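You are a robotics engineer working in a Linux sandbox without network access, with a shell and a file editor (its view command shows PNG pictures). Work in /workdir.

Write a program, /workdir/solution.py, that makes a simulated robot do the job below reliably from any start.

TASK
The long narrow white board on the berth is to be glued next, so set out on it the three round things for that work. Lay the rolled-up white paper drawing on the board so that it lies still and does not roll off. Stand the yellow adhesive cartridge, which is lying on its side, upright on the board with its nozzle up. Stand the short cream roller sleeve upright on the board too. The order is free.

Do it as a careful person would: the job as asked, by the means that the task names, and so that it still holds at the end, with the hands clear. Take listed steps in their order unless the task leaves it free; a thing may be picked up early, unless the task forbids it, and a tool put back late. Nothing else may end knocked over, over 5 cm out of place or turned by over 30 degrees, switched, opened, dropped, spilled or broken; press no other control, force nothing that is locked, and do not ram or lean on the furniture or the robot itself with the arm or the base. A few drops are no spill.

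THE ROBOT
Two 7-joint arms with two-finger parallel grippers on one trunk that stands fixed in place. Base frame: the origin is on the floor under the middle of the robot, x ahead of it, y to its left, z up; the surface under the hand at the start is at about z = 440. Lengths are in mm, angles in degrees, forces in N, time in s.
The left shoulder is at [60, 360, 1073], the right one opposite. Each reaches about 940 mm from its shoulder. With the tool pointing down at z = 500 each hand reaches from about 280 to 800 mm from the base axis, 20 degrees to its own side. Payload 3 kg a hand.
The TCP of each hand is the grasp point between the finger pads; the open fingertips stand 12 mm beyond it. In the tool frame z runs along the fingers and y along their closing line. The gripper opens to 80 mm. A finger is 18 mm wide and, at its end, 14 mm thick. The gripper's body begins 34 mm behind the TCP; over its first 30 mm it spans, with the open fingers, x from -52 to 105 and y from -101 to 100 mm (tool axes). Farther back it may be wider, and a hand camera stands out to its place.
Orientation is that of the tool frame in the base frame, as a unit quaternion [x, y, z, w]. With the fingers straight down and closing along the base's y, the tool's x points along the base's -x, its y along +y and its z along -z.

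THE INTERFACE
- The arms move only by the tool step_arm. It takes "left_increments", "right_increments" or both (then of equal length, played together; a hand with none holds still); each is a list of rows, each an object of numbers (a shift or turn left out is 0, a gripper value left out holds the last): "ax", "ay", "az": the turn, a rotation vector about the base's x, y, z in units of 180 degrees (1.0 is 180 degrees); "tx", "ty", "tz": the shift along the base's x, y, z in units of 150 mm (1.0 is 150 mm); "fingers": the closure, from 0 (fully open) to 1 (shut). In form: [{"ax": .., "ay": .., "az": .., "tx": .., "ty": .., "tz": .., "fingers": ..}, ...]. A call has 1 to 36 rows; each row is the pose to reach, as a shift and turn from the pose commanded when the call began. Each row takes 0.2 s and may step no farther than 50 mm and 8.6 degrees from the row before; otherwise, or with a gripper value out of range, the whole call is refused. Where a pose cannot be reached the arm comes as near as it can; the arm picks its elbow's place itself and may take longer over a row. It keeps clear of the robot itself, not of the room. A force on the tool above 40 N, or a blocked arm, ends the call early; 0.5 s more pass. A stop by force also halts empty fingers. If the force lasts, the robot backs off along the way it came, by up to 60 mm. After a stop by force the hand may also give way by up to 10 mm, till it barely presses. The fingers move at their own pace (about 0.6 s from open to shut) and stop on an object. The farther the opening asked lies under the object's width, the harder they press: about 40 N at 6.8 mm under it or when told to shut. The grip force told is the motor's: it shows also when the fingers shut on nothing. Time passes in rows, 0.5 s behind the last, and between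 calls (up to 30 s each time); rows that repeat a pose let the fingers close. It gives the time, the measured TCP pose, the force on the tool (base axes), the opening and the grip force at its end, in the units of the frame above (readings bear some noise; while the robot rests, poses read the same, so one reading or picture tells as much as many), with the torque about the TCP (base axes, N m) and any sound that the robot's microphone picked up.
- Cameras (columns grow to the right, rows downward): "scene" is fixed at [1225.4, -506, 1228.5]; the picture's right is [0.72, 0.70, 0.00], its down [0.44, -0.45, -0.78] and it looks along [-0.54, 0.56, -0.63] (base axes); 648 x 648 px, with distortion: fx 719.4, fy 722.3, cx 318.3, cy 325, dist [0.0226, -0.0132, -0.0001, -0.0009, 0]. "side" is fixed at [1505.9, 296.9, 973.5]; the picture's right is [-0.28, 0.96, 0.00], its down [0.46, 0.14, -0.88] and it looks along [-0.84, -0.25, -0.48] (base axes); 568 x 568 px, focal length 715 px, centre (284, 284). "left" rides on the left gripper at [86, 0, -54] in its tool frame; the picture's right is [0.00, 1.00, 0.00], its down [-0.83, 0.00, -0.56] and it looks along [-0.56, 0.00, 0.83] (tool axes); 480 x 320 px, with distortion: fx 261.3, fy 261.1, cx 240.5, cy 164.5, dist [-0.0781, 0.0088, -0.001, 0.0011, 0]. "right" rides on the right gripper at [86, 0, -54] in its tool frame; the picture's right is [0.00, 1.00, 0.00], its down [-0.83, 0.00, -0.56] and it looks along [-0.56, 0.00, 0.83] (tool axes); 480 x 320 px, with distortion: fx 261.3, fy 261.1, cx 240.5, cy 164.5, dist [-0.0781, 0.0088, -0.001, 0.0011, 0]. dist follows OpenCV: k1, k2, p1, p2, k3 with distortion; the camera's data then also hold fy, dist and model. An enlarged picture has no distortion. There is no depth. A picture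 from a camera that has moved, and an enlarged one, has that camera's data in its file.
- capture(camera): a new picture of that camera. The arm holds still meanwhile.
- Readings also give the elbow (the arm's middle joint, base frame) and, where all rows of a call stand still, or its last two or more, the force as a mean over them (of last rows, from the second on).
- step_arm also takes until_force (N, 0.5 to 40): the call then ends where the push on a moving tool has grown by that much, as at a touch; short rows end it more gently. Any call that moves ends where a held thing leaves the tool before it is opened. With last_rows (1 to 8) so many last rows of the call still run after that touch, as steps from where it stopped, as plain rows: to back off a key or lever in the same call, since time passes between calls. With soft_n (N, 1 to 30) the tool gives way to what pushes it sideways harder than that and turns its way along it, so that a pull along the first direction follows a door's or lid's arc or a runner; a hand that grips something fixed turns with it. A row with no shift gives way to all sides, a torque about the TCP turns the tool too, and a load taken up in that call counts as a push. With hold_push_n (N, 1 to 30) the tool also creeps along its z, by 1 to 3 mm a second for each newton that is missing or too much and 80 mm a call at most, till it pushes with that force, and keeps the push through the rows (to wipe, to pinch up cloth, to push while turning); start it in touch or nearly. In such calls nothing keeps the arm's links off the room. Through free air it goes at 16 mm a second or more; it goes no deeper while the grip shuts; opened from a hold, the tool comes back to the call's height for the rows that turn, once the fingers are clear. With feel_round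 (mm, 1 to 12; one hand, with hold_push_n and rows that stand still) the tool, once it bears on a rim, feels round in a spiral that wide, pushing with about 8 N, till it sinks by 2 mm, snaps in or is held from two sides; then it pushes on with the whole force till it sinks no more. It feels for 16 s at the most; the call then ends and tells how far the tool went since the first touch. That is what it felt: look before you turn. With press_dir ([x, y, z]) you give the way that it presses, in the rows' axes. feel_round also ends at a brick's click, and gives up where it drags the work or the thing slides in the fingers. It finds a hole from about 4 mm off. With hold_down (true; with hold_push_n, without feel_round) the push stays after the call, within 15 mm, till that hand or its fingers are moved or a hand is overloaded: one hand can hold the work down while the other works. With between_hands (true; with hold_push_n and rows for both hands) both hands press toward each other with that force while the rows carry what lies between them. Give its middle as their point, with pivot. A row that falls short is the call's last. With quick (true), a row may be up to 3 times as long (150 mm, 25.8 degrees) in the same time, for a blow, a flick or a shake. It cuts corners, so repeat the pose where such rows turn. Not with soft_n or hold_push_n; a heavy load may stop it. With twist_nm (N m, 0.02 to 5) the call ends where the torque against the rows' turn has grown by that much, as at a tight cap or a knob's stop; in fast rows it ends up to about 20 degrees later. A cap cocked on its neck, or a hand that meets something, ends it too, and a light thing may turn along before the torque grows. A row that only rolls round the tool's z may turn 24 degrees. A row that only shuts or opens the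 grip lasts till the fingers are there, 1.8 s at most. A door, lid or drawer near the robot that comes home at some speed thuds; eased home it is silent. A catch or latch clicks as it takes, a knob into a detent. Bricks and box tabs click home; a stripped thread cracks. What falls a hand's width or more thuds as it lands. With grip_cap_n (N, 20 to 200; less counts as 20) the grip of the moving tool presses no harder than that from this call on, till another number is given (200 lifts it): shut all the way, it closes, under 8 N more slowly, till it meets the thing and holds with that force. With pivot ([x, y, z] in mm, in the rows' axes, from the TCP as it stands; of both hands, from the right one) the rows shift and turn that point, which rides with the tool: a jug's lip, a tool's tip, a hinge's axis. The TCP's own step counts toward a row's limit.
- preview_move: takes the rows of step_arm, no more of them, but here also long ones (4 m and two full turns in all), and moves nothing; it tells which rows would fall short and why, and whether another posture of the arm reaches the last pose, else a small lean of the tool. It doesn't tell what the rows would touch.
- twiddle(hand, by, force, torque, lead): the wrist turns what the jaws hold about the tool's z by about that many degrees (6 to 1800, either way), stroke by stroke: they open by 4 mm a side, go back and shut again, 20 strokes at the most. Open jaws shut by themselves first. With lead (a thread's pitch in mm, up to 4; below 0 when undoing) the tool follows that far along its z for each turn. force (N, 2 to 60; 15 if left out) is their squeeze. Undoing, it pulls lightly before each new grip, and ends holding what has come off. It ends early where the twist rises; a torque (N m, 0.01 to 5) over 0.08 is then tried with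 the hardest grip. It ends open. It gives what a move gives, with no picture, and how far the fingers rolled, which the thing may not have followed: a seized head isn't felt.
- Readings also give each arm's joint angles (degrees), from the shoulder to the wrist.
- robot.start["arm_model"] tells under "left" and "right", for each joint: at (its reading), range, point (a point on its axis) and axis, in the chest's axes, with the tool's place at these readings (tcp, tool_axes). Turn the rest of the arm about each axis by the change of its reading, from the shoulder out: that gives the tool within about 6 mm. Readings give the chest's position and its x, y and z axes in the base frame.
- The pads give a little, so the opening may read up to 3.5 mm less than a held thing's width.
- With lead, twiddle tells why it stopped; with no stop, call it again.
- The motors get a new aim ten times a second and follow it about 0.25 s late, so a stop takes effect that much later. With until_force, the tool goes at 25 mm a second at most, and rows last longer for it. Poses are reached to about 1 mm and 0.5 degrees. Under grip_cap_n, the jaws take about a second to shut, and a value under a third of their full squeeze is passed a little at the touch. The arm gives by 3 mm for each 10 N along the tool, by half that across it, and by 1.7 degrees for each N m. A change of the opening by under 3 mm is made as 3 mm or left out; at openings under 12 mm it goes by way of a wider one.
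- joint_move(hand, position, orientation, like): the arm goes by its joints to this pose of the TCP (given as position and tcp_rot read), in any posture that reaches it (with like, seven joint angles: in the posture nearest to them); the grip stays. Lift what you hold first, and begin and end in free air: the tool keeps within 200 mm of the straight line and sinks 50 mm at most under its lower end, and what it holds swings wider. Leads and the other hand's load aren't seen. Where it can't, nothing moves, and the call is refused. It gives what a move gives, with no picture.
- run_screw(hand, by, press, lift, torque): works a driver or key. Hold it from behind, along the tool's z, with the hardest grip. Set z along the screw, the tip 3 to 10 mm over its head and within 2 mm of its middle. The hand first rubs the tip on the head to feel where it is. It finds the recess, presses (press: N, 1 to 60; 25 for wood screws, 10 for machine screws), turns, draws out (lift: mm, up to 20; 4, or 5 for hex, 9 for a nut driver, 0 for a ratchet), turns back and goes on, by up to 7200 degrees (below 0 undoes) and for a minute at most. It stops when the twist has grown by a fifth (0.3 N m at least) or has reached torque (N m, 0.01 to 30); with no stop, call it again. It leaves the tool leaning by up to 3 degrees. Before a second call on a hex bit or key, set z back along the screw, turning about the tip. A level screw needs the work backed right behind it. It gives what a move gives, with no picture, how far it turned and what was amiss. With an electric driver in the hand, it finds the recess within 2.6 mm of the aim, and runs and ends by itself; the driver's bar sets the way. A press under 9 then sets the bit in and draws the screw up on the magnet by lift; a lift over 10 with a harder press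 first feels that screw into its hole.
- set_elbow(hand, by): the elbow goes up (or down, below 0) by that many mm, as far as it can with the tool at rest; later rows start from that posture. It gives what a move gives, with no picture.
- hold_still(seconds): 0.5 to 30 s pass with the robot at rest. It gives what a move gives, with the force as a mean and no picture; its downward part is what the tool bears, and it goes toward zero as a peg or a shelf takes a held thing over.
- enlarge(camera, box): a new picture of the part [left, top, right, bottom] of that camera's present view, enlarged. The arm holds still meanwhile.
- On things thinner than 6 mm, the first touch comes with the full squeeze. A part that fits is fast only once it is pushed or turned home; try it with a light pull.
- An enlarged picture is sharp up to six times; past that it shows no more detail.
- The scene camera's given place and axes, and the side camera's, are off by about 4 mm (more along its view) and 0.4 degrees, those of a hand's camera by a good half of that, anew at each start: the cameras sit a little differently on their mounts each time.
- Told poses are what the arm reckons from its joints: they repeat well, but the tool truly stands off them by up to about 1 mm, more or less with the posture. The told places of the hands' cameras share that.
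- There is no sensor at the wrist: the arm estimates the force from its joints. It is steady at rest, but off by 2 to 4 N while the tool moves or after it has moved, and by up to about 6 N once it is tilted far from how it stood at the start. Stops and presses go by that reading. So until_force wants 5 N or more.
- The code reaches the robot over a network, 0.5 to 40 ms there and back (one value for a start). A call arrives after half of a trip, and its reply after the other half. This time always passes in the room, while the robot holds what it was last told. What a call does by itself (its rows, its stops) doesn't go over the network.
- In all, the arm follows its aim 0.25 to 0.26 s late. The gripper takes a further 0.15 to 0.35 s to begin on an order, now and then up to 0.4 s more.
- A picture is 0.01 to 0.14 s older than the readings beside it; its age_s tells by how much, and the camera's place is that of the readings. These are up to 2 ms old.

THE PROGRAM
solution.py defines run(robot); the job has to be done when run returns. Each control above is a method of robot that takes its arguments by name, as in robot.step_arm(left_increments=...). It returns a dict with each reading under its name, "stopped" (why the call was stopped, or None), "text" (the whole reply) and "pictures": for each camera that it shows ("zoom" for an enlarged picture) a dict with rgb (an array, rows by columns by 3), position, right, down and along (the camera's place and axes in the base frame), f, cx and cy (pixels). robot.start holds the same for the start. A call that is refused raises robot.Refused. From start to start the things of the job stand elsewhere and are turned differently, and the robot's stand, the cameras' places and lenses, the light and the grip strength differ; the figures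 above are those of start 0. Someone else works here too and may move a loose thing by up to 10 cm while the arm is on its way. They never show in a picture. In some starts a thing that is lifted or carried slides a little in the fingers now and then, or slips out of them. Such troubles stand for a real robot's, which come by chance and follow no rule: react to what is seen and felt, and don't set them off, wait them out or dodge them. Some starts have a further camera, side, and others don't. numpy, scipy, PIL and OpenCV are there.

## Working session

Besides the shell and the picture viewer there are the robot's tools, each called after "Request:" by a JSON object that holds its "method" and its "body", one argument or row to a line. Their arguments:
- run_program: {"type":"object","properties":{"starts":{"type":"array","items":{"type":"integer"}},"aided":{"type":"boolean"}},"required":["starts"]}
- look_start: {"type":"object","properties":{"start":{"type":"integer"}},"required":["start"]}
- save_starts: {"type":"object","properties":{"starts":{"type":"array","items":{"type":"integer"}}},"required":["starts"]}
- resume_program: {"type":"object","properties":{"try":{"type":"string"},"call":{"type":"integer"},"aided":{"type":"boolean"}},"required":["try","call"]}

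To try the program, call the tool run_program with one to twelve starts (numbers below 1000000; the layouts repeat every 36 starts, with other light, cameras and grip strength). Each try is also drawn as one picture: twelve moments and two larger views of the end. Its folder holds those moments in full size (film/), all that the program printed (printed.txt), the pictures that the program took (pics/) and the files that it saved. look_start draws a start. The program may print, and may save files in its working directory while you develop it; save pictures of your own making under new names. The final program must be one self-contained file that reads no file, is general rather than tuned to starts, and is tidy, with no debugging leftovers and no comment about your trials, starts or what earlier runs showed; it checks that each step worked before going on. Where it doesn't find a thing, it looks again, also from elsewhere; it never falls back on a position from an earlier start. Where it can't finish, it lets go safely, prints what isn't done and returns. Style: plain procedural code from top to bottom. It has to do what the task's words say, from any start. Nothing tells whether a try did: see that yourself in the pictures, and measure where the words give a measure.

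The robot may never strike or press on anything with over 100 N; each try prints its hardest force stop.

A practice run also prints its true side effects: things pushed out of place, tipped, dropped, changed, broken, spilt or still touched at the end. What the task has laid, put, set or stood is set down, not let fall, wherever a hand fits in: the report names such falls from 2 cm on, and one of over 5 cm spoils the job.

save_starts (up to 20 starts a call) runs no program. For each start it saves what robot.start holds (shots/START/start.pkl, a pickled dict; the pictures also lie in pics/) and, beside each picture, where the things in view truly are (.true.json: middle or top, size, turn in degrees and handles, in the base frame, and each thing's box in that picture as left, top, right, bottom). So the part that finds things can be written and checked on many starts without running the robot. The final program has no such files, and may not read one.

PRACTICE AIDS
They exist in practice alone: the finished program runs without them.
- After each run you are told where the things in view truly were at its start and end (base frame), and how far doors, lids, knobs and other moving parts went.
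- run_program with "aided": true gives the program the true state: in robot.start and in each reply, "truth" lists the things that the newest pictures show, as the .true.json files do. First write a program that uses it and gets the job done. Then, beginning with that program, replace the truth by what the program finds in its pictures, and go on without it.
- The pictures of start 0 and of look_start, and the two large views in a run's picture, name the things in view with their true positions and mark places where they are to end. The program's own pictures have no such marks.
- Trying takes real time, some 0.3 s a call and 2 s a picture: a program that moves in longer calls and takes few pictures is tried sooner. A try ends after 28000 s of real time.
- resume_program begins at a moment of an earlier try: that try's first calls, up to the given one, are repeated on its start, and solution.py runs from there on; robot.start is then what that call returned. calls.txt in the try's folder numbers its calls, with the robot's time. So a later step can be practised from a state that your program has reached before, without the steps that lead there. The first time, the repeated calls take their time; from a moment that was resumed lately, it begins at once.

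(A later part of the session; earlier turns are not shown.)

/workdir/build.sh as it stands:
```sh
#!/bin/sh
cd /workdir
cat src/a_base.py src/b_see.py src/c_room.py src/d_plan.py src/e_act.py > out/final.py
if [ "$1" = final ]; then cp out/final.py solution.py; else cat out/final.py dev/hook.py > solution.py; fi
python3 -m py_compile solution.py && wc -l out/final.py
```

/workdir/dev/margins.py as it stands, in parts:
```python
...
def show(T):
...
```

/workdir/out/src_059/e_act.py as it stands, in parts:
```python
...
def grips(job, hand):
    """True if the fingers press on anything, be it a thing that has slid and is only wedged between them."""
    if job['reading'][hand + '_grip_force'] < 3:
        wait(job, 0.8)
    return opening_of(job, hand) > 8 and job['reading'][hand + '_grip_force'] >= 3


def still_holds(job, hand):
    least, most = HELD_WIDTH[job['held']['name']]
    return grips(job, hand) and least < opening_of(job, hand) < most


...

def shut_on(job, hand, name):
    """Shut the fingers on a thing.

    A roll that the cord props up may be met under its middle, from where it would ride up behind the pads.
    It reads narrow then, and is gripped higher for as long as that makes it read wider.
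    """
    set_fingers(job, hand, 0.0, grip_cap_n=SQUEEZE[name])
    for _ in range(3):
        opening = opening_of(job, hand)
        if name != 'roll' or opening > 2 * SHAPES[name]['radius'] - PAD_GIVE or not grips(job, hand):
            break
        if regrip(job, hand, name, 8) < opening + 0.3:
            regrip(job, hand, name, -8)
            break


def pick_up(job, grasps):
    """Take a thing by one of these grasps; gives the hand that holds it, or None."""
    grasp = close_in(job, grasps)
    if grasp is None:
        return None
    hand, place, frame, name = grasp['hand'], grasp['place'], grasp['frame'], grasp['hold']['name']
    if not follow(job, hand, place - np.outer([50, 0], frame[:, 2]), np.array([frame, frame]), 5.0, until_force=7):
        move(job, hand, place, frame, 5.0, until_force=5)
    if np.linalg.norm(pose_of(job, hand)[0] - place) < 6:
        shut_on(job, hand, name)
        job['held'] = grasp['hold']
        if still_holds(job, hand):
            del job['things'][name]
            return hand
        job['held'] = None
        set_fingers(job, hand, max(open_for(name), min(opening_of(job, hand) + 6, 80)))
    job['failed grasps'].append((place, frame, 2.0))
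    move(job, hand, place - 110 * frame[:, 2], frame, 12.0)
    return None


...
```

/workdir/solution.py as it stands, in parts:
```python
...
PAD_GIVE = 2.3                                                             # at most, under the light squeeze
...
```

Request:
{"method": "resume_program", "body": {
  "try": "046_start2039",
  "call": 67
}}

```text
start 2039: the program ran to its end; ended at 178 s after 11 calls; force stops 0; side effects: plan joinery is still touched; picture: runs/058_start2039/film.png
truly, at the start (base frame, mm): roller sleeve middle [696.0, -215.0, 490.0], turned -176.0 degrees; lining board middle [650.0, 186.0, 473.0], turned -86.0 degrees; rolled joinery drawing middle [459.0, -262.0, 467.0], turned -176.0 degrees; bonding adhesive cartridge middle [488.0, 20.0, 463.0], turned -108.0 degrees; work light cord middle [581.0, 82.0, 799.0]; lining board middle [670.0, 198.0, 451.0], turned -88.0 degrees; oak wedge middle [560.0, 390.0, 454.0], turned -103.0 degrees; work light plug middle [350.0, -450.0, 482.0], turned 0.0 degrees; parts crate middle [430.0, 445.0, 502.0], turned -87.0 degrees; brass hinge middle [560.0, 505.0, 447.0], turned -79.0 degrees; bronze union middle [590.0, 555.0, 469.0], turned -90.0 degrees; door catch middle [475.0, 505.0, 455.0], turned -99.0 degrees; dust cloth middle [750.0, -501.0, 441.0], its own corners [[616.0, -297.0, 441.0], [578.0, -658.0, 441.0], [876.0, -698.0, 441.0], [913.0, -337.0, 442.0]], 100% lying open; deck cleat middle [390.0, 505.0, 460.0], turned -87.0 degrees
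truly, at the end (base frame, mm): roller sleeve middle [321.0, 190.0, 534.0], turned -175.0 degrees; lining board middle [650.0, 186.0, 473.0], turned -86.0 degrees; rolled joinery drawing middle [436.0, -257.0, 516.0], turned 177.0 degrees; bonding adhesive cartridge middle [261.0, 153.0, 600.0], turned -165.0 degrees; work light plug middle [350.0, -450.0, 482.0], turned 0.0 degrees; small clamp middle [298.0, -14.0, 449.0], turned -80.0 degrees; dust cloth middle [750.0, -501.0, 441.0], its own corners [[616.0, -297.0, 441.0], [578.0, -658.0, 441.0], [876.0, -698.0, 441.0], [913.0, -337.0, 442.0]], 100% lying open; work light cord middle [548.0, 69.0, 801.0]
PEEK regrip 8 15.4 [496.5, -263.6, 467.0]
PEEK regrip 8 14.3 [496.4, -262.0, 475.4]
PEEK regrip -8 14.0 [496.5, -263.8, 467.5]
PEEK 14.0 False
PEEK lifted 13.0 False
```

```bash
cd /workdir; ./build.sh final; cp -r src out/src_059; python3 -m pyflakes solution.py 2>/dev/null | head; grep -n "open(\|pickle\|_say\|truth" solution.py | head
```

```text
1621 out/final.py
```

```bash
cd /workdir; python3 - <<'E'
def rep(f,a,b):
    s=open(f).read(); assert s.count(a)==1,(f,a,s.count(a)); open(f,'w').write(s.replace(a,b))
f='src/e_act.py'
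rep(f,"- PAD_GIVE or not grips(job, hand):","- PAD_GIVE or not still_holds(job, hand):")
rep(f,'''        shut_on(job, hand, name)
        job['held'] = grasp['hold']
''','''        job['held'] = grasp['hold']
        shut_on(job, hand, name)
''')
E
./build.sh final; rm -rf out/src_059; cp -r src out/src_059; awk 'length>120' solution.py; sed -n '/^def regrip/,/^def nudge/p' solution.py; ls runs | sed 's/.*start//' | sort -n | uniq | awk '$1>3700' | tr '\n' ' '; python3 -c "
for s in (4101,4142,4187,4212,4253,4294,4335,4370,4415,4446,4489,4533): print(s,s%36,end='; ')"
```

```text
1621 out/final.py
def regrip(job, hand, name, higher):
    """Open, draw the fingers back by so many mm and shut them again; gives the opening."""
    set_fingers(job, hand, open_for(name))
    shift(job, hand, -higher * pose_of(job, hand)[1][:, 2], 4.0)
    set_fingers(job, hand, 0.0)
    return opening_of(job, hand)


def shut_on(job, hand, name):
    """Shut the fingers on a thing.

    A roll that the cord props up may be met under its middle, from where it would ride up behind the pads.
    It reads narrow then, and is gripped higher for as long as that makes it read wider.
    """
    set_fingers(job, hand, 0.0, grip_cap_n=SQUEEZE[name])
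    for _ in range(3):
        opening = opening_of(job, hand)
        if name != 'roll' or opening > 2 * SHAPES[name]['radius'] - PAD_GIVE or not still_holds(job, hand):
            break
        if regrip(job, hand, name, 8) < opening + 0.3:
            regrip(job, hand, name, -8)
            break


def pick_up(job, grasps):
    """Take a thing by one of these grasps; gives the hand that holds it, or None."""
    grasp = close_in(job, grasps)
    if grasp is None:
        return None
    hand, place, frame, name = grasp['hand'], grasp['place'], grasp['frame'], grasp['hold']['name']
    if not follow(job, hand, place - np.outer([50, 0], frame[:, 2]), np.array([frame, frame]), 5.0, until_force=7):
        move(job, hand, place, frame, 5.0, until_force=5)
    if np.linalg.norm(pose_of(job, hand)[0] - place) < 6:
        job['held'] = grasp['hold']
        shut_on(job, hand, name)
        if still_holds(job, hand):
            del job['things'][name]
            return hand
        job['held'] = None
        set_fingers(job, hand, max(open_for(name), min(opening_of(job, hand) + 6, 80)))
    job['failed grasps'].append((place, frame, 2.0))
    move(job, hand, place - 110 * frame[:, 2], frame, 12.0)
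    return None


def nudge(job, name):
4101 33; 4142 2; 4187 11; 4212 0; 4253 5; 4294 10; 4335 15; 4370 14; 4415 23; 4446 18; 4489 25; 4533 33; 
```

Request:
{"method": "run_program", "body": {
  "starts": [4101,4142,4187,4212,4253,4294,4335,4370,4415,4446,4489,4533]
}}

```text
start 4101: the program ran to its end; ended at 170 s after 86 calls; force stops 0; side effects: none; picture: runs/059_start4101/film.png
truly, at the start (base frame, mm): roller sleeve middle [674.0, -23.0, 490.0], turned -18.0 degrees; lining board middle [650.0, 136.0, 473.0], turned -86.0 degrees; rolled joinery drawing middle [334.0, -282.0, 456.0], turned 104.0 degrees; bonding adhesive cartridge middle [488.0, -30.0, 463.0], turned -108.0 degrees; work light cord middle [575.0, 58.0, 799.0]; oak wedge middle [560.0, 340.0, 454.0], turned -103.0 degrees; lining board middle [670.0, 148.0, 451.0], turned -88.0 degrees; brass tee middle [483.0, 339.0, 459.0], turned -95.0 degrees; parts crate middle [430.0, 395.0, 502.0], turned -87.0 degrees; brass hinge middle [560.0, 455.0, 447.0], turned -79.0 degrees; bronze union middle [590.0, 505.0, 469.0], turned -90.0 degrees; door catch middle [475.0, 455.0, 455.0], turned -99.0 degrees; oak wedge middle [390.0, 340.0, 454.0], turned -99.0 degrees; deck cleat middle [390.0, 455.0, 460.0], turned -87.0 degrees; brass elbow middle [310.0, 335.0, 460.0], turned -89.0 degrees; work light plug middle [350.0, -500.0, 482.0], turned 0.0 degrees
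truly, at the end (base frame, mm): roller sleeve middle [332.0, 141.0, 534.0], turned -18.0 degrees; lining board middle [650.0, 136.0, 473.0], turned -86.0 degrees; rolled joinery drawing middle [444.0, 95.0, 500.0], turned -176.0 degrees; bonding adhesive cartridge middle [267.0, 96.0, 600.0], turned -173.0 degrees; work light cord middle [545.0, 45.0, 793.0]
All three are set out.

start 4142: the program ran to its end; ended at 216 s after 97 calls; force stops 0; side effects: none; picture: runs/059_start4142/film.png
truly, at the start (base frame, mm): roller sleeve middle [729.0, -204.0, 490.0], turned -19.0 degrees; lining board middle [700.0, 136.0, 473.0], turned -86.0 degrees; rolled joinery drawing middle [476.0, -357.0, 456.0], turned 13.0 degrees; bonding adhesive cartridge middle [538.0, -30.0, 463.0], turned -108.0 degrees; work light cord middle [620.0, 24.0, 796.0]; oak wedge middle [610.0, 340.0, 454.0], turned -103.0 degrees; brass tee middle [533.0, 339.0, 459.0], turned -95.0 degrees; parts crate middle [480.0, 395.0, 502.0], turned -87.0 degrees; work light plug middle [400.0, -500.0, 482.0], turned 0.0 degrees; lining board middle [720.0, 148.0, 451.0], turned -88.0 degrees; brass hinge middle [610.0, 455.0, 447.0], turned -79.0 degrees; door catch middle [525.0, 455.0, 455.0], turned -99.0 degrees; oak wedge middle [440.0, 340.0, 454.0], turned -99.0 degrees; bronze union middle [640.0, 505.0, 469.0], turned -90.0 degrees; deck cleat middle [440.0, 455.0, 460.0], turned -87.0 degrees; brass elbow middle [360.0, 335.0, 460.0], turned -89.0 degrees
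truly, at the end (base frame, mm): roller sleeve middle [375.0, 139.0, 534.0], turned -18.0 degrees; lining board middle [700.0, 136.0, 473.0], turned -86.0 degrees; rolled joinery drawing middle [469.0, 94.0, 500.0], turned -176.0 degrees; bonding adhesive cartridge middle [317.0, 93.0, 600.0], turned 165.0 degrees; work light cord middle [607.0, 27.0, 795.0]
All three are set out.

start 4187: the program ran to its end; ended at 169 s after 85 calls; force stops 0; side effects: none; picture: runs/059_start4187/film.png
truly, at the start (base frame, mm): roller sleeve middle [718.0, -101.0, 490.0], turned 22.0 degrees; lining board middle [700.0, 136.0, 473.0], turned -86.0 degrees; rolled joinery drawing middle [433.0, -281.0, 456.0], turned -71.0 degrees; bonding adhesive cartridge middle [538.0, -30.0, 463.0], turned -108.0 degrees; brass tee middle [533.0, 339.0, 459.0], turned -95.0 degrees; parts crate middle [480.0, 395.0, 502.0], turned -87.0 degrees; oak wedge middle [610.0, 340.0, 454.0], turned -103.0 degrees; oak wedge middle [440.0, 340.0, 454.0], turned -99.0 degrees; work light cord middle [609.0, 23.0, 795.0]; door catch middle [525.0, 455.0, 455.0], turned -99.0 degrees; brass hinge middle [610.0, 455.0, 447.0], turned -79.0 degrees; deck cleat middle [440.0, 455.0, 460.0], turned -87.0 degrees; brass elbow middle [360.0, 335.0, 460.0], turned -89.0 degrees; bronze union middle [640.0, 505.0, 469.0], turned -90.0 degrees; lining board middle [720.0, 148.0, 451.0], turned -88.0 degrees; brass hinge middle [355.0, 455.0, 447.0], turned -102.0 degrees
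truly, at the end (base frame, mm): roller sleeve middle [386.0, 140.0, 534.0], turned 22.0 degrees; lining board middle [700.0, 136.0, 473.0], turned -86.0 degrees; rolled joinery drawing middle [511.0, 101.0, 500.0], turned 3.0 degrees; bonding adhesive cartridge middle [318.0, 98.0, 600.0], turned 165.0 degrees; work light cord middle [609.0, 23.0, 795.0]
All three are set out.

start 4212: the program ran to its end; ended at 222 s after 95 calls; force stops 0; side effects: none; picture: runs/059_start4212/film.png
truly, at the start (base frame, mm): roller sleeve middle [666.0, -151.0, 490.0], turned 59.0 degrees; lining board middle [650.0, 186.0, 473.0], turned -86.0 degrees; rolled joinery drawing middle [491.0, -178.0, 466.0], turned 151.0 degrees; bonding adhesive cartridge middle [488.0, 20.0, 463.0], turned -108.0 degrees; work light cord middle [585.0, 97.0, 799.0]; lining board middle [670.0, 198.0, 451.0], turned -87.0 degrees; oak wedge middle [560.0, 390.0, 454.0], turned -103.0 degrees; parts crate middle [430.0, 445.0, 502.0], turned -87.0 degrees; brass hinge middle [560.0, 505.0, 447.0], turned -79.0 degrees; bronze union middle [590.0, 555.0, 469.0], turned -90.0 degrees; door catch middle [475.0, 505.0, 455.0], turned -99.0 degrees; work light plug middle [350.0, -450.0, 482.0], turned 0.0 degrees; deck cleat middle [390.0, 505.0, 460.0], turned -87.0 degrees; small clamp middle [298.0, -14.0, 449.0], turned -80.0 degrees; dust cloth middle [750.0, -501.0, 441.0], its own corners [[616.0, -297.0, 441.0], [578.0, -658.0, 441.0], [876.0, -698.0, 441.0], [913.0, -337.0, 442.0]], 100% lying open
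truly, at the end (base frame, mm): roller sleeve middle [321.0, 187.0, 534.0], turned 59.0 degrees; lining board middle [650.0, 186.0, 473.0], turned -86.0 degrees; rolled joinery drawing middle [405.0, 143.0, 500.0], turned 4.0 degrees; bonding adhesive cartridge middle [263.0, 144.0, 600.0], turned -155.0 degrees; work light cord middle [552.0, 84.0, 797.0]
All three are set out.

start 4253: the program ran to its end; ended at 210 s after 102 calls; force stops 0; side effects: none; picture: runs/059_start4253/film.png
truly, at the start (base frame, mm): roller sleeve middle [686.0, -179.0, 490.0], turned 137.0 degrees; lining board middle [650.0, 136.0, 473.0], turned -86.0 degrees; rolled joinery drawing middle [428.0, -394.0, 456.0], turned 95.0 degrees; bonding adhesive cartridge middle [488.0, -30.0, 463.0], turned -108.0 degrees; work light cord middle [594.0, 23.0, 800.0]; lining board middle [670.0, 148.0, 451.0], turned -87.0 degrees; oak wedge middle [560.0, 340.0, 454.0], turned -103.0 degrees; parts crate middle [430.0, 395.0, 502.0], turned -87.0 degrees; brass hinge middle [560.0, 455.0, 447.0], turned -79.0 degrees; work light plug middle [350.0, -500.0, 482.0], turned 0.0 degrees; bronze union middle [590.0, 505.0, 469.0], turned -90.0 degrees; small clamp middle [298.0, -64.0, 449.0], turned -80.0 degrees
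truly, at the end (base frame, mm): roller sleeve middle [315.0, 140.0, 534.0], turned 139.0 degrees; lining board middle [650.0, 136.0, 473.0], turned -86.0 degrees; rolled joinery drawing middle [399.0, 95.0, 500.0], turned 4.0 degrees; bonding adhesive cartridge middle [254.0, 109.0, 600.0], turned -155.0 degrees; work light cord middle [556.0, 34.0, 794.0]; small clamp middle [298.0, -64.0, 449.0], turned -80.0 degrees; trim batten middle [212.0, 180.0, 449.0], turned -90.0 degrees; brass elbow middle [310.0, 335.0, 460.0], turned -89.0 degrees; oak wedge middle [390.0, 340.0, 454.0], turned -99.0 degrees; brass tee middle [483.0, 339.0, 459.0], turned -95.0 degrees; parts crate middle [430.0, 395.0, 502.0], turned -87.0 degrees
All three are set out.

start 4294: the program ran to its end; ended at 174 s after 94 calls; force stops 0; side effects: none; picture: runs/059_start4294/film.png
truly, at the start (base frame, mm): roller sleeve middle [712.0, -176.0, 490.0], turned -102.0 degrees; lining board middle [700.0, 86.0, 473.0], turned -86.0 degrees; rolled joinery drawing middle [364.0, -376.0, 456.0], turned -2.0 degrees; bonding adhesive cartridge middle [538.0, -80.0, 463.0], turned -108.0 degrees; work light cord middle [620.0, -8.0, 795.0]; lining board middle [720.0, 98.0, 451.0], turned -88.0 degrees; oak wedge middle [610.0, 290.0, 454.0], turned -103.0 degrees; brass tee middle [533.0, 289.0, 459.0], turned -95.0 degrees; parts crate middle [480.0, 345.0, 502.0], turned -87.0 degrees; brass hinge middle [610.0, 405.0, 447.0], turned -79.0 degrees; oak wedge middle [440.0, 290.0, 454.0], turned -99.0 degrees; door catch middle [525.0, 405.0, 455.0], turned -99.0 degrees; bronze union middle [640.0, 455.0, 469.0], turned -90.0 degrees; small clamp middle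 [348.0, -114.0, 449.0], turned -80.0 degrees; brass elbow middle [360.0, 285.0, 460.0], turned -89.0 degrees; deck cleat middle [440.0, 405.0, 460.0], turned -87.0 degrees
truly, at the end (base frame, mm): roller sleeve middle [394.0, 90.0, 534.0], turned -101.0 degrees; lining board middle [700.0, 86.0, 473.0], turned -86.0 degrees; rolled joinery drawing middle [504.0, 50.0, 500.0], turned 4.0 degrees; bonding adhesive cartridge middle [332.0, 45.0, 600.0], turned 165.0 degrees; work light cord middle [596.0, -8.0, 793.0]
All three are set out.

start 4335: the program ran to its end; ended at 216 s after 95 calls; force stops 0; side effects: none; picture: runs/059_start4335/film.png
truly, at the start (base frame, mm): roller sleeve middle [744.0, -185.0, 490.0], turned -97.0 degrees; lining board middle [700.0, 86.0, 473.0], turned -86.0 degrees; rolled joinery drawing middle [569.0, -246.0, 466.0], turned 173.0 degrees; bonding adhesive cartridge middle [538.0, -80.0, 463.0], turned -108.0 degrees; work light cord middle [630.0, -31.0, 798.0]; lining board middle [720.0, 98.0, 451.0], turned -88.0 degrees; oak wedge middle [610.0, 290.0, 454.0], turned -103.0 degrees; brass tee middle [533.0, 289.0, 459.0], turned -95.0 degrees; parts crate middle [480.0, 345.0, 502.0], turned -87.0 degrees; work light plug middle [400.0, -550.0, 482.0], turned 0.0 degrees; brass hinge middle [610.0, 405.0, 447.0], turned -79.0 degrees; small clamp middle [348.0, -114.0, 449.0], turned -80.0 degrees; oak wedge middle [440.0, 290.0, 454.0], turned -99.0 degrees; door catch middle [525.0, 405.0, 455.0], turned -99.0 degrees; bronze union middle [640.0, 455.0, 469.0], turned -90.0 degrees; deck cleat middle [440.0, 405.0, 460.0], turned -87.0 degrees
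truly, at the end (base frame, mm): roller sleeve middle [372.0, 87.0, 534.0], turned -100.0 degrees; lining board middle [700.0, 86.0, 473.0], turned -86.0 degrees; rolled joinery drawing middle [459.0, 49.0, 500.0], turned -2.0 degrees; bonding adhesive cartridge middle [318.0, 39.0, 600.0], turned 154.0 degrees; work light cord middle [588.0, -18.0, 796.0]
All three are set out.

start 4370: the program ran to its end; ended at 171 s after 88 calls; force stops 0; side effects: none; picture: runs/059_start4370/film.png
truly, at the start (base frame, mm): roller sleeve middle [711.0, -65.0, 490.0], turned -164.0 degrees; lining board middle [700.0, 186.0, 473.0], turned -86.0 degrees; rolled joinery drawing middle [540.0, -162.0, 456.0], turned 55.0 degrees; bonding adhesive cartridge middle [538.0, 20.0, 463.0], turned -108.0 degrees; work light cord middle [609.0, 73.0, 795.0]; brass tee middle [533.0, 389.0, 459.0], turned -95.0 degrees; parts crate middle [480.0, 445.0, 502.0], turned -87.0 degrees; oak wedge middle [610.0, 390.0, 454.0], turned -103.0 degrees; oak wedge middle [440.0, 390.0, 454.0], turned -99.0 degrees; door catch middle [525.0, 505.0, 455.0], turned -99.0 degrees; brass hinge middle [610.0, 505.0, 447.0], turned -79.0 degrees; deck cleat middle [440.0, 505.0, 460.0], turned -87.0 degrees; bronze union middle [640.0, 555.0, 469.0], turned -90.0 degrees; brass elbow middle [360.0, 385.0, 460.0], turned -89.0 degrees; lining board middle [720.0, 198.0, 451.0], turned -88.0 degrees; brass hinge middle [355.0, 505.0, 447.0], turned -102.0 degrees
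truly, at the end (base frame, mm): roller sleeve middle [394.0, 188.0, 534.0], turned -161.0 degrees; lining board middle [700.0, 186.0, 473.0], turned -86.0 degrees; rolled joinery drawing middle [510.0, 146.0, 500.0], turned 4.0 degrees; bonding adhesive cartridge middle [327.0, 148.0, 600.0], turned 172.0 degrees; work light cord middle [609.0, 73.0, 795.0]
All three are set out.

start 4415: the program ran to its end; ended at 223 s after 99 calls; force stops 0; side effects: none; picture: runs/059_start4415/film.png
truly, at the start (base frame, mm): roller sleeve middle [696.0, -215.0, 490.0], turned -176.0 degrees; lining board middle [650.0, 186.0, 473.0], turned -86.0 degrees; rolled joinery drawing middle [455.0, -263.0, 467.0], turned -170.0 degrees; bonding adhesive cartridge middle [488.0, 20.0, 463.0], turned -108.0 degrees; work light cord middle [576.0, 91.0, 798.0]; lining board middle [670.0, 198.0, 451.0], turned -88.0 degrees; oak wedge middle [560.0, 390.0, 454.0], turned -103.0 degrees; parts crate middle [430.0, 445.0, 502.0], turned -87.0 degrees; brass hinge middle [560.0, 505.0, 447.0], turned -79.0 degrees; bronze union middle [590.0, 555.0, 469.0], turned -90.0 degrees; door catch middle [475.0, 505.0, 455.0], turned -99.0 degrees; work light plug middle [350.0, -450.0, 482.0], turned 0.0 degrees; deck cleat middle [390.0, 505.0, 460.0], turned -87.0 degrees
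truly, at the end (base frame, mm): roller sleeve middle [324.0, 179.0, 534.0], turned -176.0 degrees; lining board middle [650.0, 186.0, 473.0], turned -86.0 degrees; rolled joinery drawing middle [423.0, 138.0, 500.0], turned 4.0 degrees; bonding adhesive cartridge middle [272.0, 133.0, 600.0], turned -155.0 degrees; work light cord middle [555.0, 77.0, 797.0]
All three are set out.

start 4446: the program ran to its end; ended at 210 s after 95 calls; force stops 0; side effects: none; picture: runs/059_start4446/film.png
truly, at the start (base frame, mm): roller sleeve middle [731.0, -47.0, 490.0], turned 75.0 degrees; lining board middle [700.0, 136.0, 473.0], turned -86.0 degrees; rolled joinery drawing middle [513.0, -346.0, 466.0], turned -80.0 degrees; bonding adhesive cartridge middle [538.0, -30.0, 463.0], turned -108.0 degrees; work light cord middle [617.0, 27.0, 796.0]; oak wedge middle [610.0, 340.0, 454.0], turned -103.0 degrees; brass tee middle [533.0, 339.0, 459.0], turned -95.0 degrees; parts crate middle [480.0, 395.0, 502.0], turned -87.0 degrees; lining board middle [720.0, 148.0, 451.0], turned -88.0 degrees; brass hinge middle [610.0, 455.0, 447.0], turned -79.0 degrees; oak wedge middle [440.0, 340.0, 454.0], turned -99.0 degrees; door catch middle [525.0, 455.0, 455.0], turned -99.0 degrees; bronze union middle [640.0, 505.0, 469.0], turned -90.0 degrees; deck cleat middle [440.0, 455.0, 460.0], turned -87.0 degrees; brass elbow middle [360.0, 335.0, 460.0], turned -89.0 degrees; brass hinge middle [355.0, 455.0, 447.0], turned -102.0 degrees
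truly, at the end (base frame, mm): roller sleeve middle [377.0, 142.0, 534.0], turned 107.0 degrees; lining board middle [700.0, 136.0, 473.0], turned -86.0 degrees; rolled joinery drawing middle [471.0, 99.0, 500.0], turned -176.0 degrees; bonding adhesive cartridge middle [318.0, 105.0, 600.0], turned 177.0 degrees; work light cord middle [612.0, 29.0, 798.0]
All three are set out.

start 4489: the program ran to its end; ended at 174 s after 88 calls; force stops 0; side effects: none; picture: runs/059_start4489/film.png
truly, at the start (base frame, mm): roller sleeve middle [680.0, -190.0, 490.0], turned -5.0 degrees; lining board middle [650.0, 136.0, 473.0], turned -86.0 degrees; rolled joinery drawing middle [353.0, -278.0, 456.0], turned 49.0 degrees; bonding adhesive cartridge middle [488.0, -30.0, 463.0], turned -108.0 degrees; work light cord middle [582.0, 26.0, 798.0]; oak wedge middle [560.0, 340.0, 454.0], turned -103.0 degrees; brass tee middle [483.0, 339.0, 459.0], turned -95.0 degrees; parts crate middle [430.0, 395.0, 502.0], turned -87.0 degrees; lining board middle [670.0, 148.0, 451.0], turned -88.0 degrees; work light plug middle [350.0, -500.0, 482.0], turned 0.0 degrees; brass hinge middle [560.0, 455.0, 447.0], turned -79.0 degrees; bronze union middle [590.0, 505.0, 469.0], turned -90.0 degrees; door catch middle [475.0, 455.0, 455.0], turned -99.0 degrees; oak wedge middle [390.0, 340.0, 454.0], turned -99.0 degrees; dust cloth middle [750.0, -551.0, 441.0], its own corners [[616.0, -347.0, 441.0], [578.0, -708.0, 441.0], [876.0, -748.0, 441.0], [913.0, -387.0, 442.0]], 100% lying open; deck cleat middle [390.0, 455.0, 460.0], turned -87.0 degrees
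truly, at the end (base frame, mm): roller sleeve middle [329.0, 139.0, 534.0], turned 105.0 degrees; lining board middle [650.0, 136.0, 473.0], turned -86.0 degrees; rolled joinery drawing middle [451.0, 101.0, 500.0], turned 4.0 degrees; bonding adhesive cartridge middle [262.0, 94.0, 600.0], turned -162.0 degrees; work light cord middle [556.0, 25.0, 795.0]
All three are set out.

start 4533: the program ran to its end; ended at 200 s after 106 calls; force stops 0; side effects: none; picture: runs/059_start4533/film.png
truly, at the start (base frame, mm): roller sleeve middle [674.0, -23.0, 490.0], turned -18.0 degrees; lining board middle [650.0, 136.0, 473.0], turned -86.0 degrees; rolled joinery drawing middle [334.0, -282.0, 456.0], turned 104.0 degrees; bonding adhesive cartridge middle [488.0, -30.0, 463.0], turned -108.0 degrees; work light cord middle [555.0, 26.0, 795.0]; oak wedge middle [560.0, 340.0, 454.0], turned -103.0 degrees; brass tee middle [483.0, 339.0, 459.0], turned -95.0 degrees; bronze union middle [590.0, 505.0, 469.0], turned -90.0 degrees; parts crate middle [430.0, 395.0, 502.0], turned -87.0 degrees; brass hinge middle [560.0, 455.0, 447.0], turned -79.0 degrees; door catch middle [475.0, 455.0, 455.0], turned -99.0 degrees; lining board middle [670.0, 148.0, 451.0], turned -87.0 degrees; oak wedge middle [390.0, 340.0, 454.0], turned -99.0 degrees; deck cleat middle [390.0, 455.0, 460.0], turned -87.0 degrees; brass elbow middle [310.0, 335.0, 460.0], turned -89.0 degrees
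truly, at the end (base frame, mm): roller sleeve middle [334.0, 138.0, 534.0], turned -14.0 degrees; lining board middle [650.0, 136.0, 473.0], turned -86.0 degrees; rolled joinery drawing middle [452.0, 86.0, 500.0], turned -178.0 degrees; bonding adhesive cartridge middle [265.0, 97.0, 600.0], turned -142.0 degrees; work light cord middle [552.0, 30.0, 794.0]; small clamp middle [298.0, -64.0, 449.0], turned -80.0 degrees; lining board middle [670.0, 148.0, 451.0], turned -88.0 degrees; trim batten middle [212.0, 180.0, 449.0], turned -90.0 degrees; brass tee middle [483.0, 339.0, 459.0], turned -95.0 degrees; oak wedge middle [390.0, 340.0, 454.0], turned -99.0 degrees; brass elbow middle [310.0, 335.0, 460.0], turned -89.0 degrees
All three are set out.
```

```bash
cd /workdir; python3 - <<'E'
import sys; sys.path.insert(0,'dev')
from margins import show
show({4101:((650,136,-86),(332,141),(444,95,-176),(267,96)),4142:((700,136,-86),(375,139),(469,94,-176),(317,93)),
4187:((700,136,-86),(386,140),(511,101,3),(318,98)),4212:((650,186,-86),(321,187),(405,143,4),(263,144)),
4253:((650,136,-86),(315,140),(399,95,4),(254,109)),4294:((700,86,-86),(394,90),(504,50,4),(332,45)),
4335:((700,86,-86),(372,87),(459,49,-2),(318,39)),4370:((700,186,-86),(394,188),(510,146,4),(327,148)),
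4415:((650,186,-86),(324,179),(423,138,4),(272,133)),4446:((700,136,-86),(377,142),(471,99,-176),(318,105)),
4489:((650,136,-86),(329,139),(451,101,4),(262,94)),4533:((650,136,-86),(334,138),(452,86,-178),(265,97))})
import cv2,glob,numpy as np
ims=[]
for d in sorted(glob.glob('runs/059_*')):
    im=cv2.imread(d+'/film.png')[600:1000,120:520].copy(); cv2.putText(im,d[-4:],(5,390),0,0.8,(0,0,255),2); ims.append(cv2.resize(im,(340,340),interpolation=cv2.INTER_AREA))
cv2.imwrite('out/a.png',np.vstack([np.hstack(ims[i:i+4]) for i in range(0,12,4)]))
E
for s in 4253 4294 4533 4415 4142 4101; do echo "== $s"; awk '{c=substr($4,1,1); if(c=="c")printf "c"; else printf " %s%s:%.1f", c,$1,$2-p; p=$2}' runs/059_start$s/calls.txt; echo; done
```

```text
4101 to edge: sleeve 7 roll axis 26 cartridge 12 | gaps: r-s 20 r-c 48 s-c 38
4142 to edge: sleeve 9 roll axis 27 cartridge 11 | gaps: r-s 17 r-c 23 s-c 33
4187 to edge: sleeve 9 roll axis 29 cartridge 13 | gaps: r-s 16 r-c 64 s-c 38
4212 to edge: sleeve 11 roll axis 27 cartridge 8 | gaps: r-s 16 r-c 13 s-c 31
4253 to edge: sleeve 7 roll axis 29 cartridge -0 | gaps: r-s 17 r-c 16 s-c 27
4294 to edge: sleeve 9 roll axis 30 cartridge 14 | gaps: r-s 14 r-c 43 s-c 35
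4335 to edge: sleeve 11 roll axis 21 cartridge 9 | gaps: r-s 1 r-c 12 s-c 31
4370 to edge: sleeve 11 roll axis 26 cartridge 17 | gaps: r-s 17 r-c 54 s-c 37
4415 to edge: sleeve 19 roll axis 20 cartridge 2 | gaps: r-s 14 r-c 22 s-c 28
4446 to edge: sleeve 6 roll axis 32 cartridge 13 | gaps: r-s 15 r-c 24 s-c 28
4489 to edge: sleeve 9 roll axis 31 cartridge 7 | gaps: r-s 16 r-c 61 s-c 39
4533 to edge: sleeve 10 roll axis 13 cartridge 10 | gaps: r-s 24 r-c 58 s-c 39
== 4253
 s1:3.3 s2:1.9cccc s7:8.0 s8:2.7c s10:3.7 s11:3.4ccc s15:21.2c s17:1.9c s19:3.1 s20:1.5 s21:1.8 s22:7.3cc s25:1.6 s26:3.0 s27:1.3 s28:1.5 s29:1.7 h30:2.0cccc s35:7.6c s37:2.2c s39:3.4 s40:1.5 s41:1.7c s43:6.5ccc s47:2.0 s48:2.2c s50:1.7 s51:1.5 s52:1.7 h53:2.0cccc s58:8.7 j59:1.5 s60:6.2c s62:2.0c s64:3.3 s65:1.5 s66:8.2 s67:7.5 h68:1.5 s69:6.2cc s72:2.3 s73:2.5 s74:1.3 s75:1.5 s76:1.7 h77:2.0cccc s82:6.2ccc s86:4.0 j87:1.2 s88:5.9 s89:3.9 s90:4.2 s91:3.9 s92:2.5 s93:4.9 h94:2.0cccc s99:6.3ccc
== 4294
 s1:3.4 s2:2.3cccc s7:9.1 s8:2.5c s10:3.7ccc s14:25.4c s16:1.9c s18:1.7 h19:2.0cccc s24:5.8c s26:1.9c s28:3.3 s29:1.5 s30:1.8 s31:6.6cc s34:1.8 s35:2.4 s36:1.5 s37:1.5 s38:1.7 h39:2.0cccc s44:13.0c s46:2.0c s48:3.4 s49:1.6 s50:1.7 s51:7.1cc s54:1.6 s55:2.9 s56:1.5 s57:1.3 s58:1.7 h59:2.0cccc s64:7.1c s66:1.9c s68:3.3 s69:1.5 s70:1.7c s72:5.9 s73:3.7ccc s77:1.9 s78:2.3c s80:1.9 s81:1.5 s82:1.7 h83:2.0cccc s88:8.5 j89:1.3 h90:2.0cccc
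== 4533
 s1:2.6 s2:2.6cccc s7:7.9 s8:2.5c s10:4.1 s11:2.8ccc s15:28.2c s17:2.0c s19:3.2 s20:1.5 s21:2.0 s22:1.5 s23:1.7 h24:2.0cccc s29:7.1c s31:2.0c s33:3.1 s34:2.1 s35:1.7 s36:7.1cc s39:1.6 s40:2.4 s41:1.0 s42:1.4 s43:1.5 s44:1.7 h45:2.0cccc s50:15.8c s52:1.9c s54:3.3 s55:2.0 s56:1.7 s57:6.1cc s60:1.6 s61:2.9 s62:1.5 s63:1.5 s64:1.7 h65:2.0cccc s70:7.2c s72:2.3c s74:3.7 s75:0.9 s76:2.1 s77:1.7c s79:5.5 s80:3.7ccc s84:1.9 s85:2.0 s86:1.0c s88:1.5 s89:1.5 s90:1.9 h91:2.0cccc s96:8.3 j97:1.5 h98:2.0cccc s103:5.0ccc
== 4415
 s1:2.8 s2:3.1 s3:2.9cccc s8:9.1 j9:1.1 s10:2.6c s12:3.5 s13:3.0ccc s17:21.5c s19:1.9c s21:3.1 s22:2.5 s23:2.3 s24:5.3 s25:3.1cc s28:1.7 s29:2.7 s30:1.5 s31:1.5 s32:1.8 h33:2.0cccc s38:8.5c s40:2.0c s42:3.5 s43:1.8 s44:1.7c s46:8.3ccc s50:2.6 s51:2.4c s53:1.8 s54:1.5 s55:1.7 h56:2.0cccc s61:8.3 j62:1.3 s63:5.4 s64:3.4c s66:2.1c s68:3.5 s69:2.1 s70:8.0 s71:5.5 s72:8.9 h73:1.5 s74:5.1cc s77:1.8 s78:2.6 s79:1.3 s80:1.5 s81:1.7 h82:2.0cccc s87:9.0 j88:1.8 s89:5.7 s90:3.9 s91:4.1 s92:3.9 s93:2.5 s94:5.2 h95:2.0cccc
== 4142
 s1:2.8 s2:3.0cccc s7:7.6 j8:1.0 s9:2.5c s11:3.9 s12:3.8ccc s16:22.2c s18:1.8c s20:3.4 s21:2.1 s22:1.9 s23:7.3cc s26:1.7 s27:2.9 s28:1.6 s29:1.5 s30:1.7 h31:2.0cccc s36:8.0c s38:2.3c s40:3.3 s41:1.7 s42:1.7c s44:7.6ccc s48:1.9 s49:2.0c s51:1.7 s52:1.6 s53:1.7 h54:2.0cccc s59:8.6 j60:1.3 s61:6.2 s62:3.3c s64:2.1c s66:3.2 s67:1.9 s68:8.1 s69:5.7 s70:9.2 h71:1.5 s72:5.6cc s75:1.6 s76:2.4 s77:1.5 s78:1.5 s79:1.7 h80:2.0cccc s85:8.2 j86:1.8 s87:5.0 s88:3.9 s89:4.2 s90:3.5 s91:2.5 s92:5.6 h93:2.0cccc
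== 4101
 s1:3.1 s2:1.9cccc s7:7.8 s8:2.6c s10:3.9 s11:3.0ccc s15:26.5c s17:2.7c s19:3.4 s20:2.3 s21:1.7 s22:5.3 s23:2.9cc s26:1.7 s27:2.5 s28:1.3 s29:1.5 s30:1.9 h31:2.0cccc s36:11.8c s38:2.0c s40:3.4 s41:2.5 s42:1.7 s43:5.9cc s46:1.9 s47:2.9 s48:1.5 s49:1.5 s50:1.8 h51:2.0cccc s56:8.3c s58:2.0c s60:3.4 s61:2.0 s62:1.8c s64:6.2 s65:3.7ccc s69:1.9 s70:2.6c s72:1.6 s73:1.5 s74:1.7 h75:2.0cccc s80:8.6 j81:1.1 h82:2.0cccc
```

View /workdir/out/a.png

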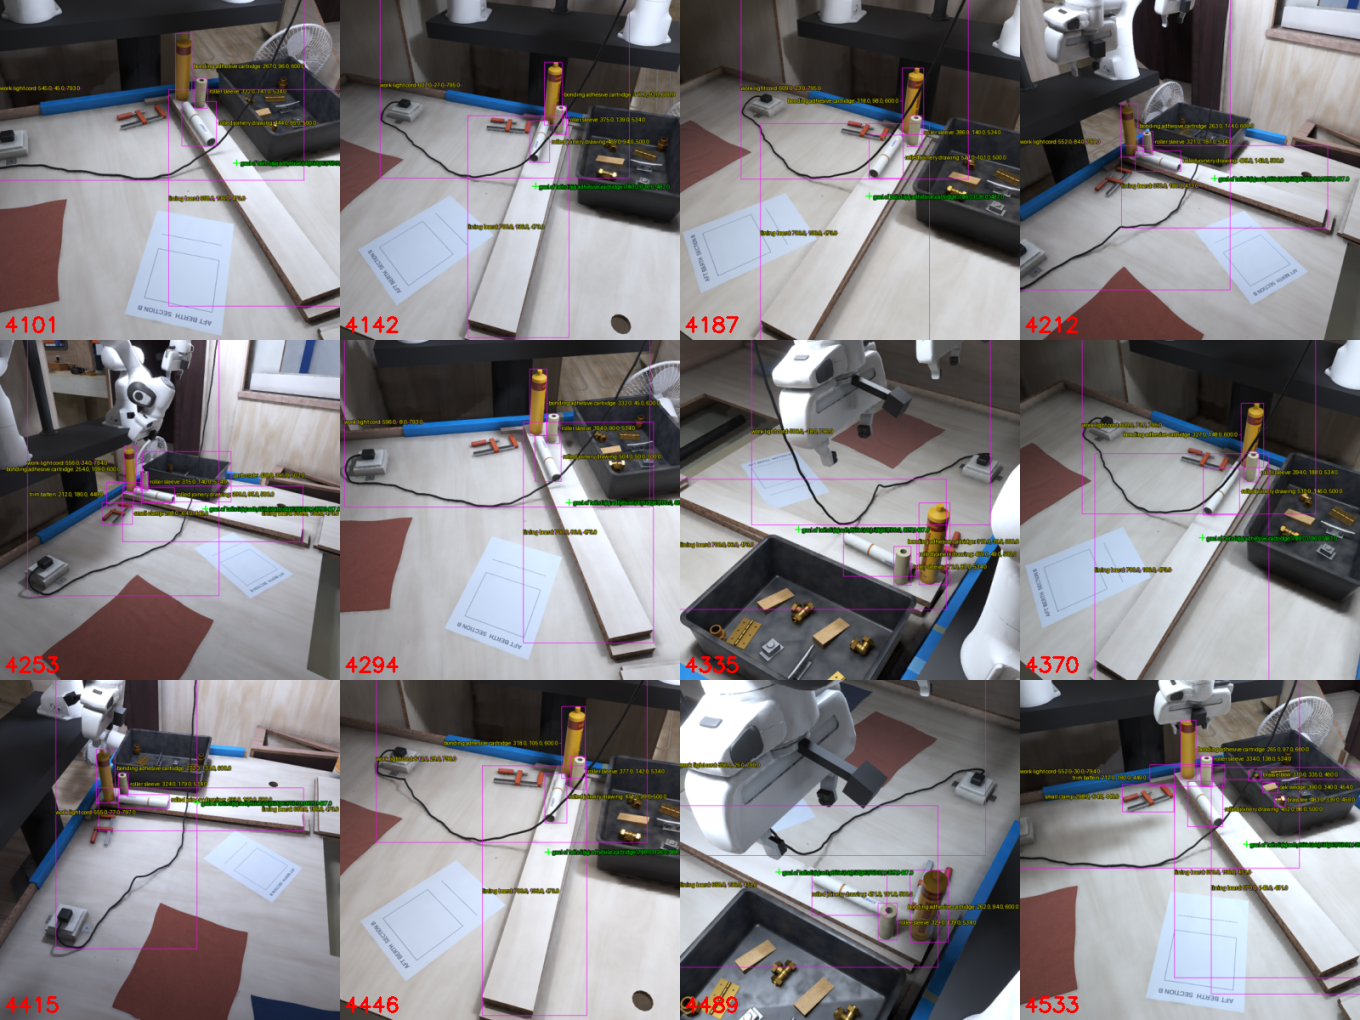

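```bash
cd /workdir; cat > solution.py <<'E'
def run(robot):
    s = robot.start
    print('PEEK', s.get('stopped'), s['right_position'], s['right_gripper_width'], s['right_grip_force'])
E
```

```text
(no output)
```

Request:
{"method": "resume_program", "body": {
  "try": "059_start4533",
  "call": 21
}}

```text
start 4533: the program ran to its end; ended at 60 s after 0 calls; force stops 0; side effects: rolled joinery drawing was let fall 2 cm into its place; picture: runs/060_start4533/film.png
truly, at the start (base frame, mm): roller sleeve middle [674.0, -23.0, 490.0], turned -18.0 degrees; lining board middle [650.0, 136.0, 473.0], turned -86.0 degrees; rolled joinery drawing middle [334.0, -282.0, 456.0], turned 104.0 degrees; bonding adhesive cartridge middle [488.0, -30.0, 463.0], turned -108.0 degrees; work light cord middle [555.0, 26.0, 795.0]; oak wedge middle [560.0, 340.0, 454.0], turned -103.0 degrees; brass tee middle [483.0, 339.0, 459.0], turned -95.0 degrees; bronze union middle [590.0, 505.0, 469.0], turned -90.0 degrees; parts crate middle [430.0, 395.0, 502.0], turned -87.0 degrees; brass hinge middle [560.0, 455.0, 447.0], turned -79.0 degrees; door catch middle [475.0, 455.0, 455.0], turned -99.0 degrees; lining board middle [670.0, 148.0, 451.0], turned -87.0 degrees; oak wedge middle [390.0, 340.0, 454.0], turned -99.0 degrees; deck cleat middle [390.0, 455.0, 460.0], turned -87.0 degrees; brass elbow middle [310.0, 335.0, 460.0], turned -89.0 degrees
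truly, at the end (base frame, mm): roller sleeve middle [674.0, -23.0, 490.0], turned -18.0 degrees; lining board middle [650.0, 136.0, 473.0], turned -86.0 degrees; rolled joinery drawing middle [317.0, -291.0, 456.0], turned 104.0 degrees; bonding adhesive cartridge middle [488.0, -30.0, 463.0], turned -108.0 degrees; work light plug middle [350.0, -500.0, 482.0], turned 0.0 degrees; small clamp middle [298.0, -64.0, 449.0], turned -80.0 degrees; work light cord middle [552.0, 30.0, 794.0]
PEEK stopped in row 6 (right hand): the held thing left the tool; the commanded pose is now the measured one [345.8, -320.2, 499.6] 0.0 16.5
```

```bash
cd /workdir; ./build.sh final; cmp solution.py runs/059_start4533/solution.py && echo "solution.py is the version tried in run 059"; grep -n "open(\|pickle\|PEEK\|FORCED\|truth" solution.py
for s in 4187 4212 4335 4370 4446 4489; do echo "== $s"; awk '{c=substr($4,1,1); if(c=="c")printf "c"; else printf " %s%.0f", c,$2-p; p=$2}' runs/059_start$s/calls.txt; echo; done
```

```text
1621 out/final.py
solution.py is the version tried in run 059
== 4187
 s3 s3cccc s8 s3c s4 s3ccc s24c s2c s3 s2 s2 s6cc s2 s2 s2 s1 s2 h2cccc s12c s2c s3 s3 s2 s7cc s2 s3 s2 s2 s2 h2cccc s7c s3c s3 s2 s2c s6 s5ccc s2 s2c s2 s2 s2 h2cccc s9 j1 h2cccc
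== 4212
 s3 s2cccc s8 s2c s4 s3ccc s22c s2c s3 s4 s2 s7cc s2 s3 s2 s2 s2 h2cccc s10 s6c s2c s4 s2 s2c s5 s3ccc s2 s2c s2 s2 s2 h2cccc s10 s7c s2c s4 s2 s8 s11 h2 s5cc s2 s2 s1 s1 s2 h2cccc s10 j2 s6 s4 s4 s4 s2 s7 h2cccc
== 4335
 s3 s3cccc s8 s3c s3ccc s24c s2c s3 s3 s2 s8cc s2 s3 s2 s1 s2 h2cccc s8c s2c s3 s2 s2c s6 s3ccc s2 s3c s2 s2 s2 h2cccc s11 j1 s6 s3c s2c s3 s2 s10 s11 h2 s6cc s2 s2 s2 s2 s2 h2cccc s8 j2 s5 s4 s4 s4 s2 s5 h2cccc
== 4370
 s2 s2cccc s8 s2c s3 s3ccc s23c s2c s4 s2 s2 s5cc s2 s2 s1 s1 s1 s2 s2 s2 h2cccc s10c s2c s3 s3 s2 s7cc s2 s3 s1 s2 s2 h2cccc s10 j1 s6c s2c s3 s2 s2c s6ccc s2 s2c s2 s2 s2 h2cccc s10 h2cccc
== 4446
 s3 s3cccc s8 s3c s4 s3ccc s22c s2c s3 s2 s2 s6cc s2 s3 s1 s1 s2 h2cccc s9c s2c s4 s2 s2c s6 s4ccc s2 s2c s2 s2 s2 h2cccc s8 j1 s6c s2c s4 s2 s8 s9 h2 s6cc s2 s2 s1 s2 s2 h2cccc s8 j1 s6 s4 s4 s4 s2 s6 h2cccc
== 4489
 s3 s3cccc s8 s3c s4 s3ccc s25c s2c s3 s3 s2 s6cc s2 s2 s1 s1 s1 s1 s2 s2 h2cccc s13c s2c s3 s3 s2 s6 s3cc s2 s3 s2 s2 s2 h2cccc s9c s2c s3 s2 s2c s6ccc s2 s2c s2 s2 s2 h2cccc s8 j1 h2cccc
```

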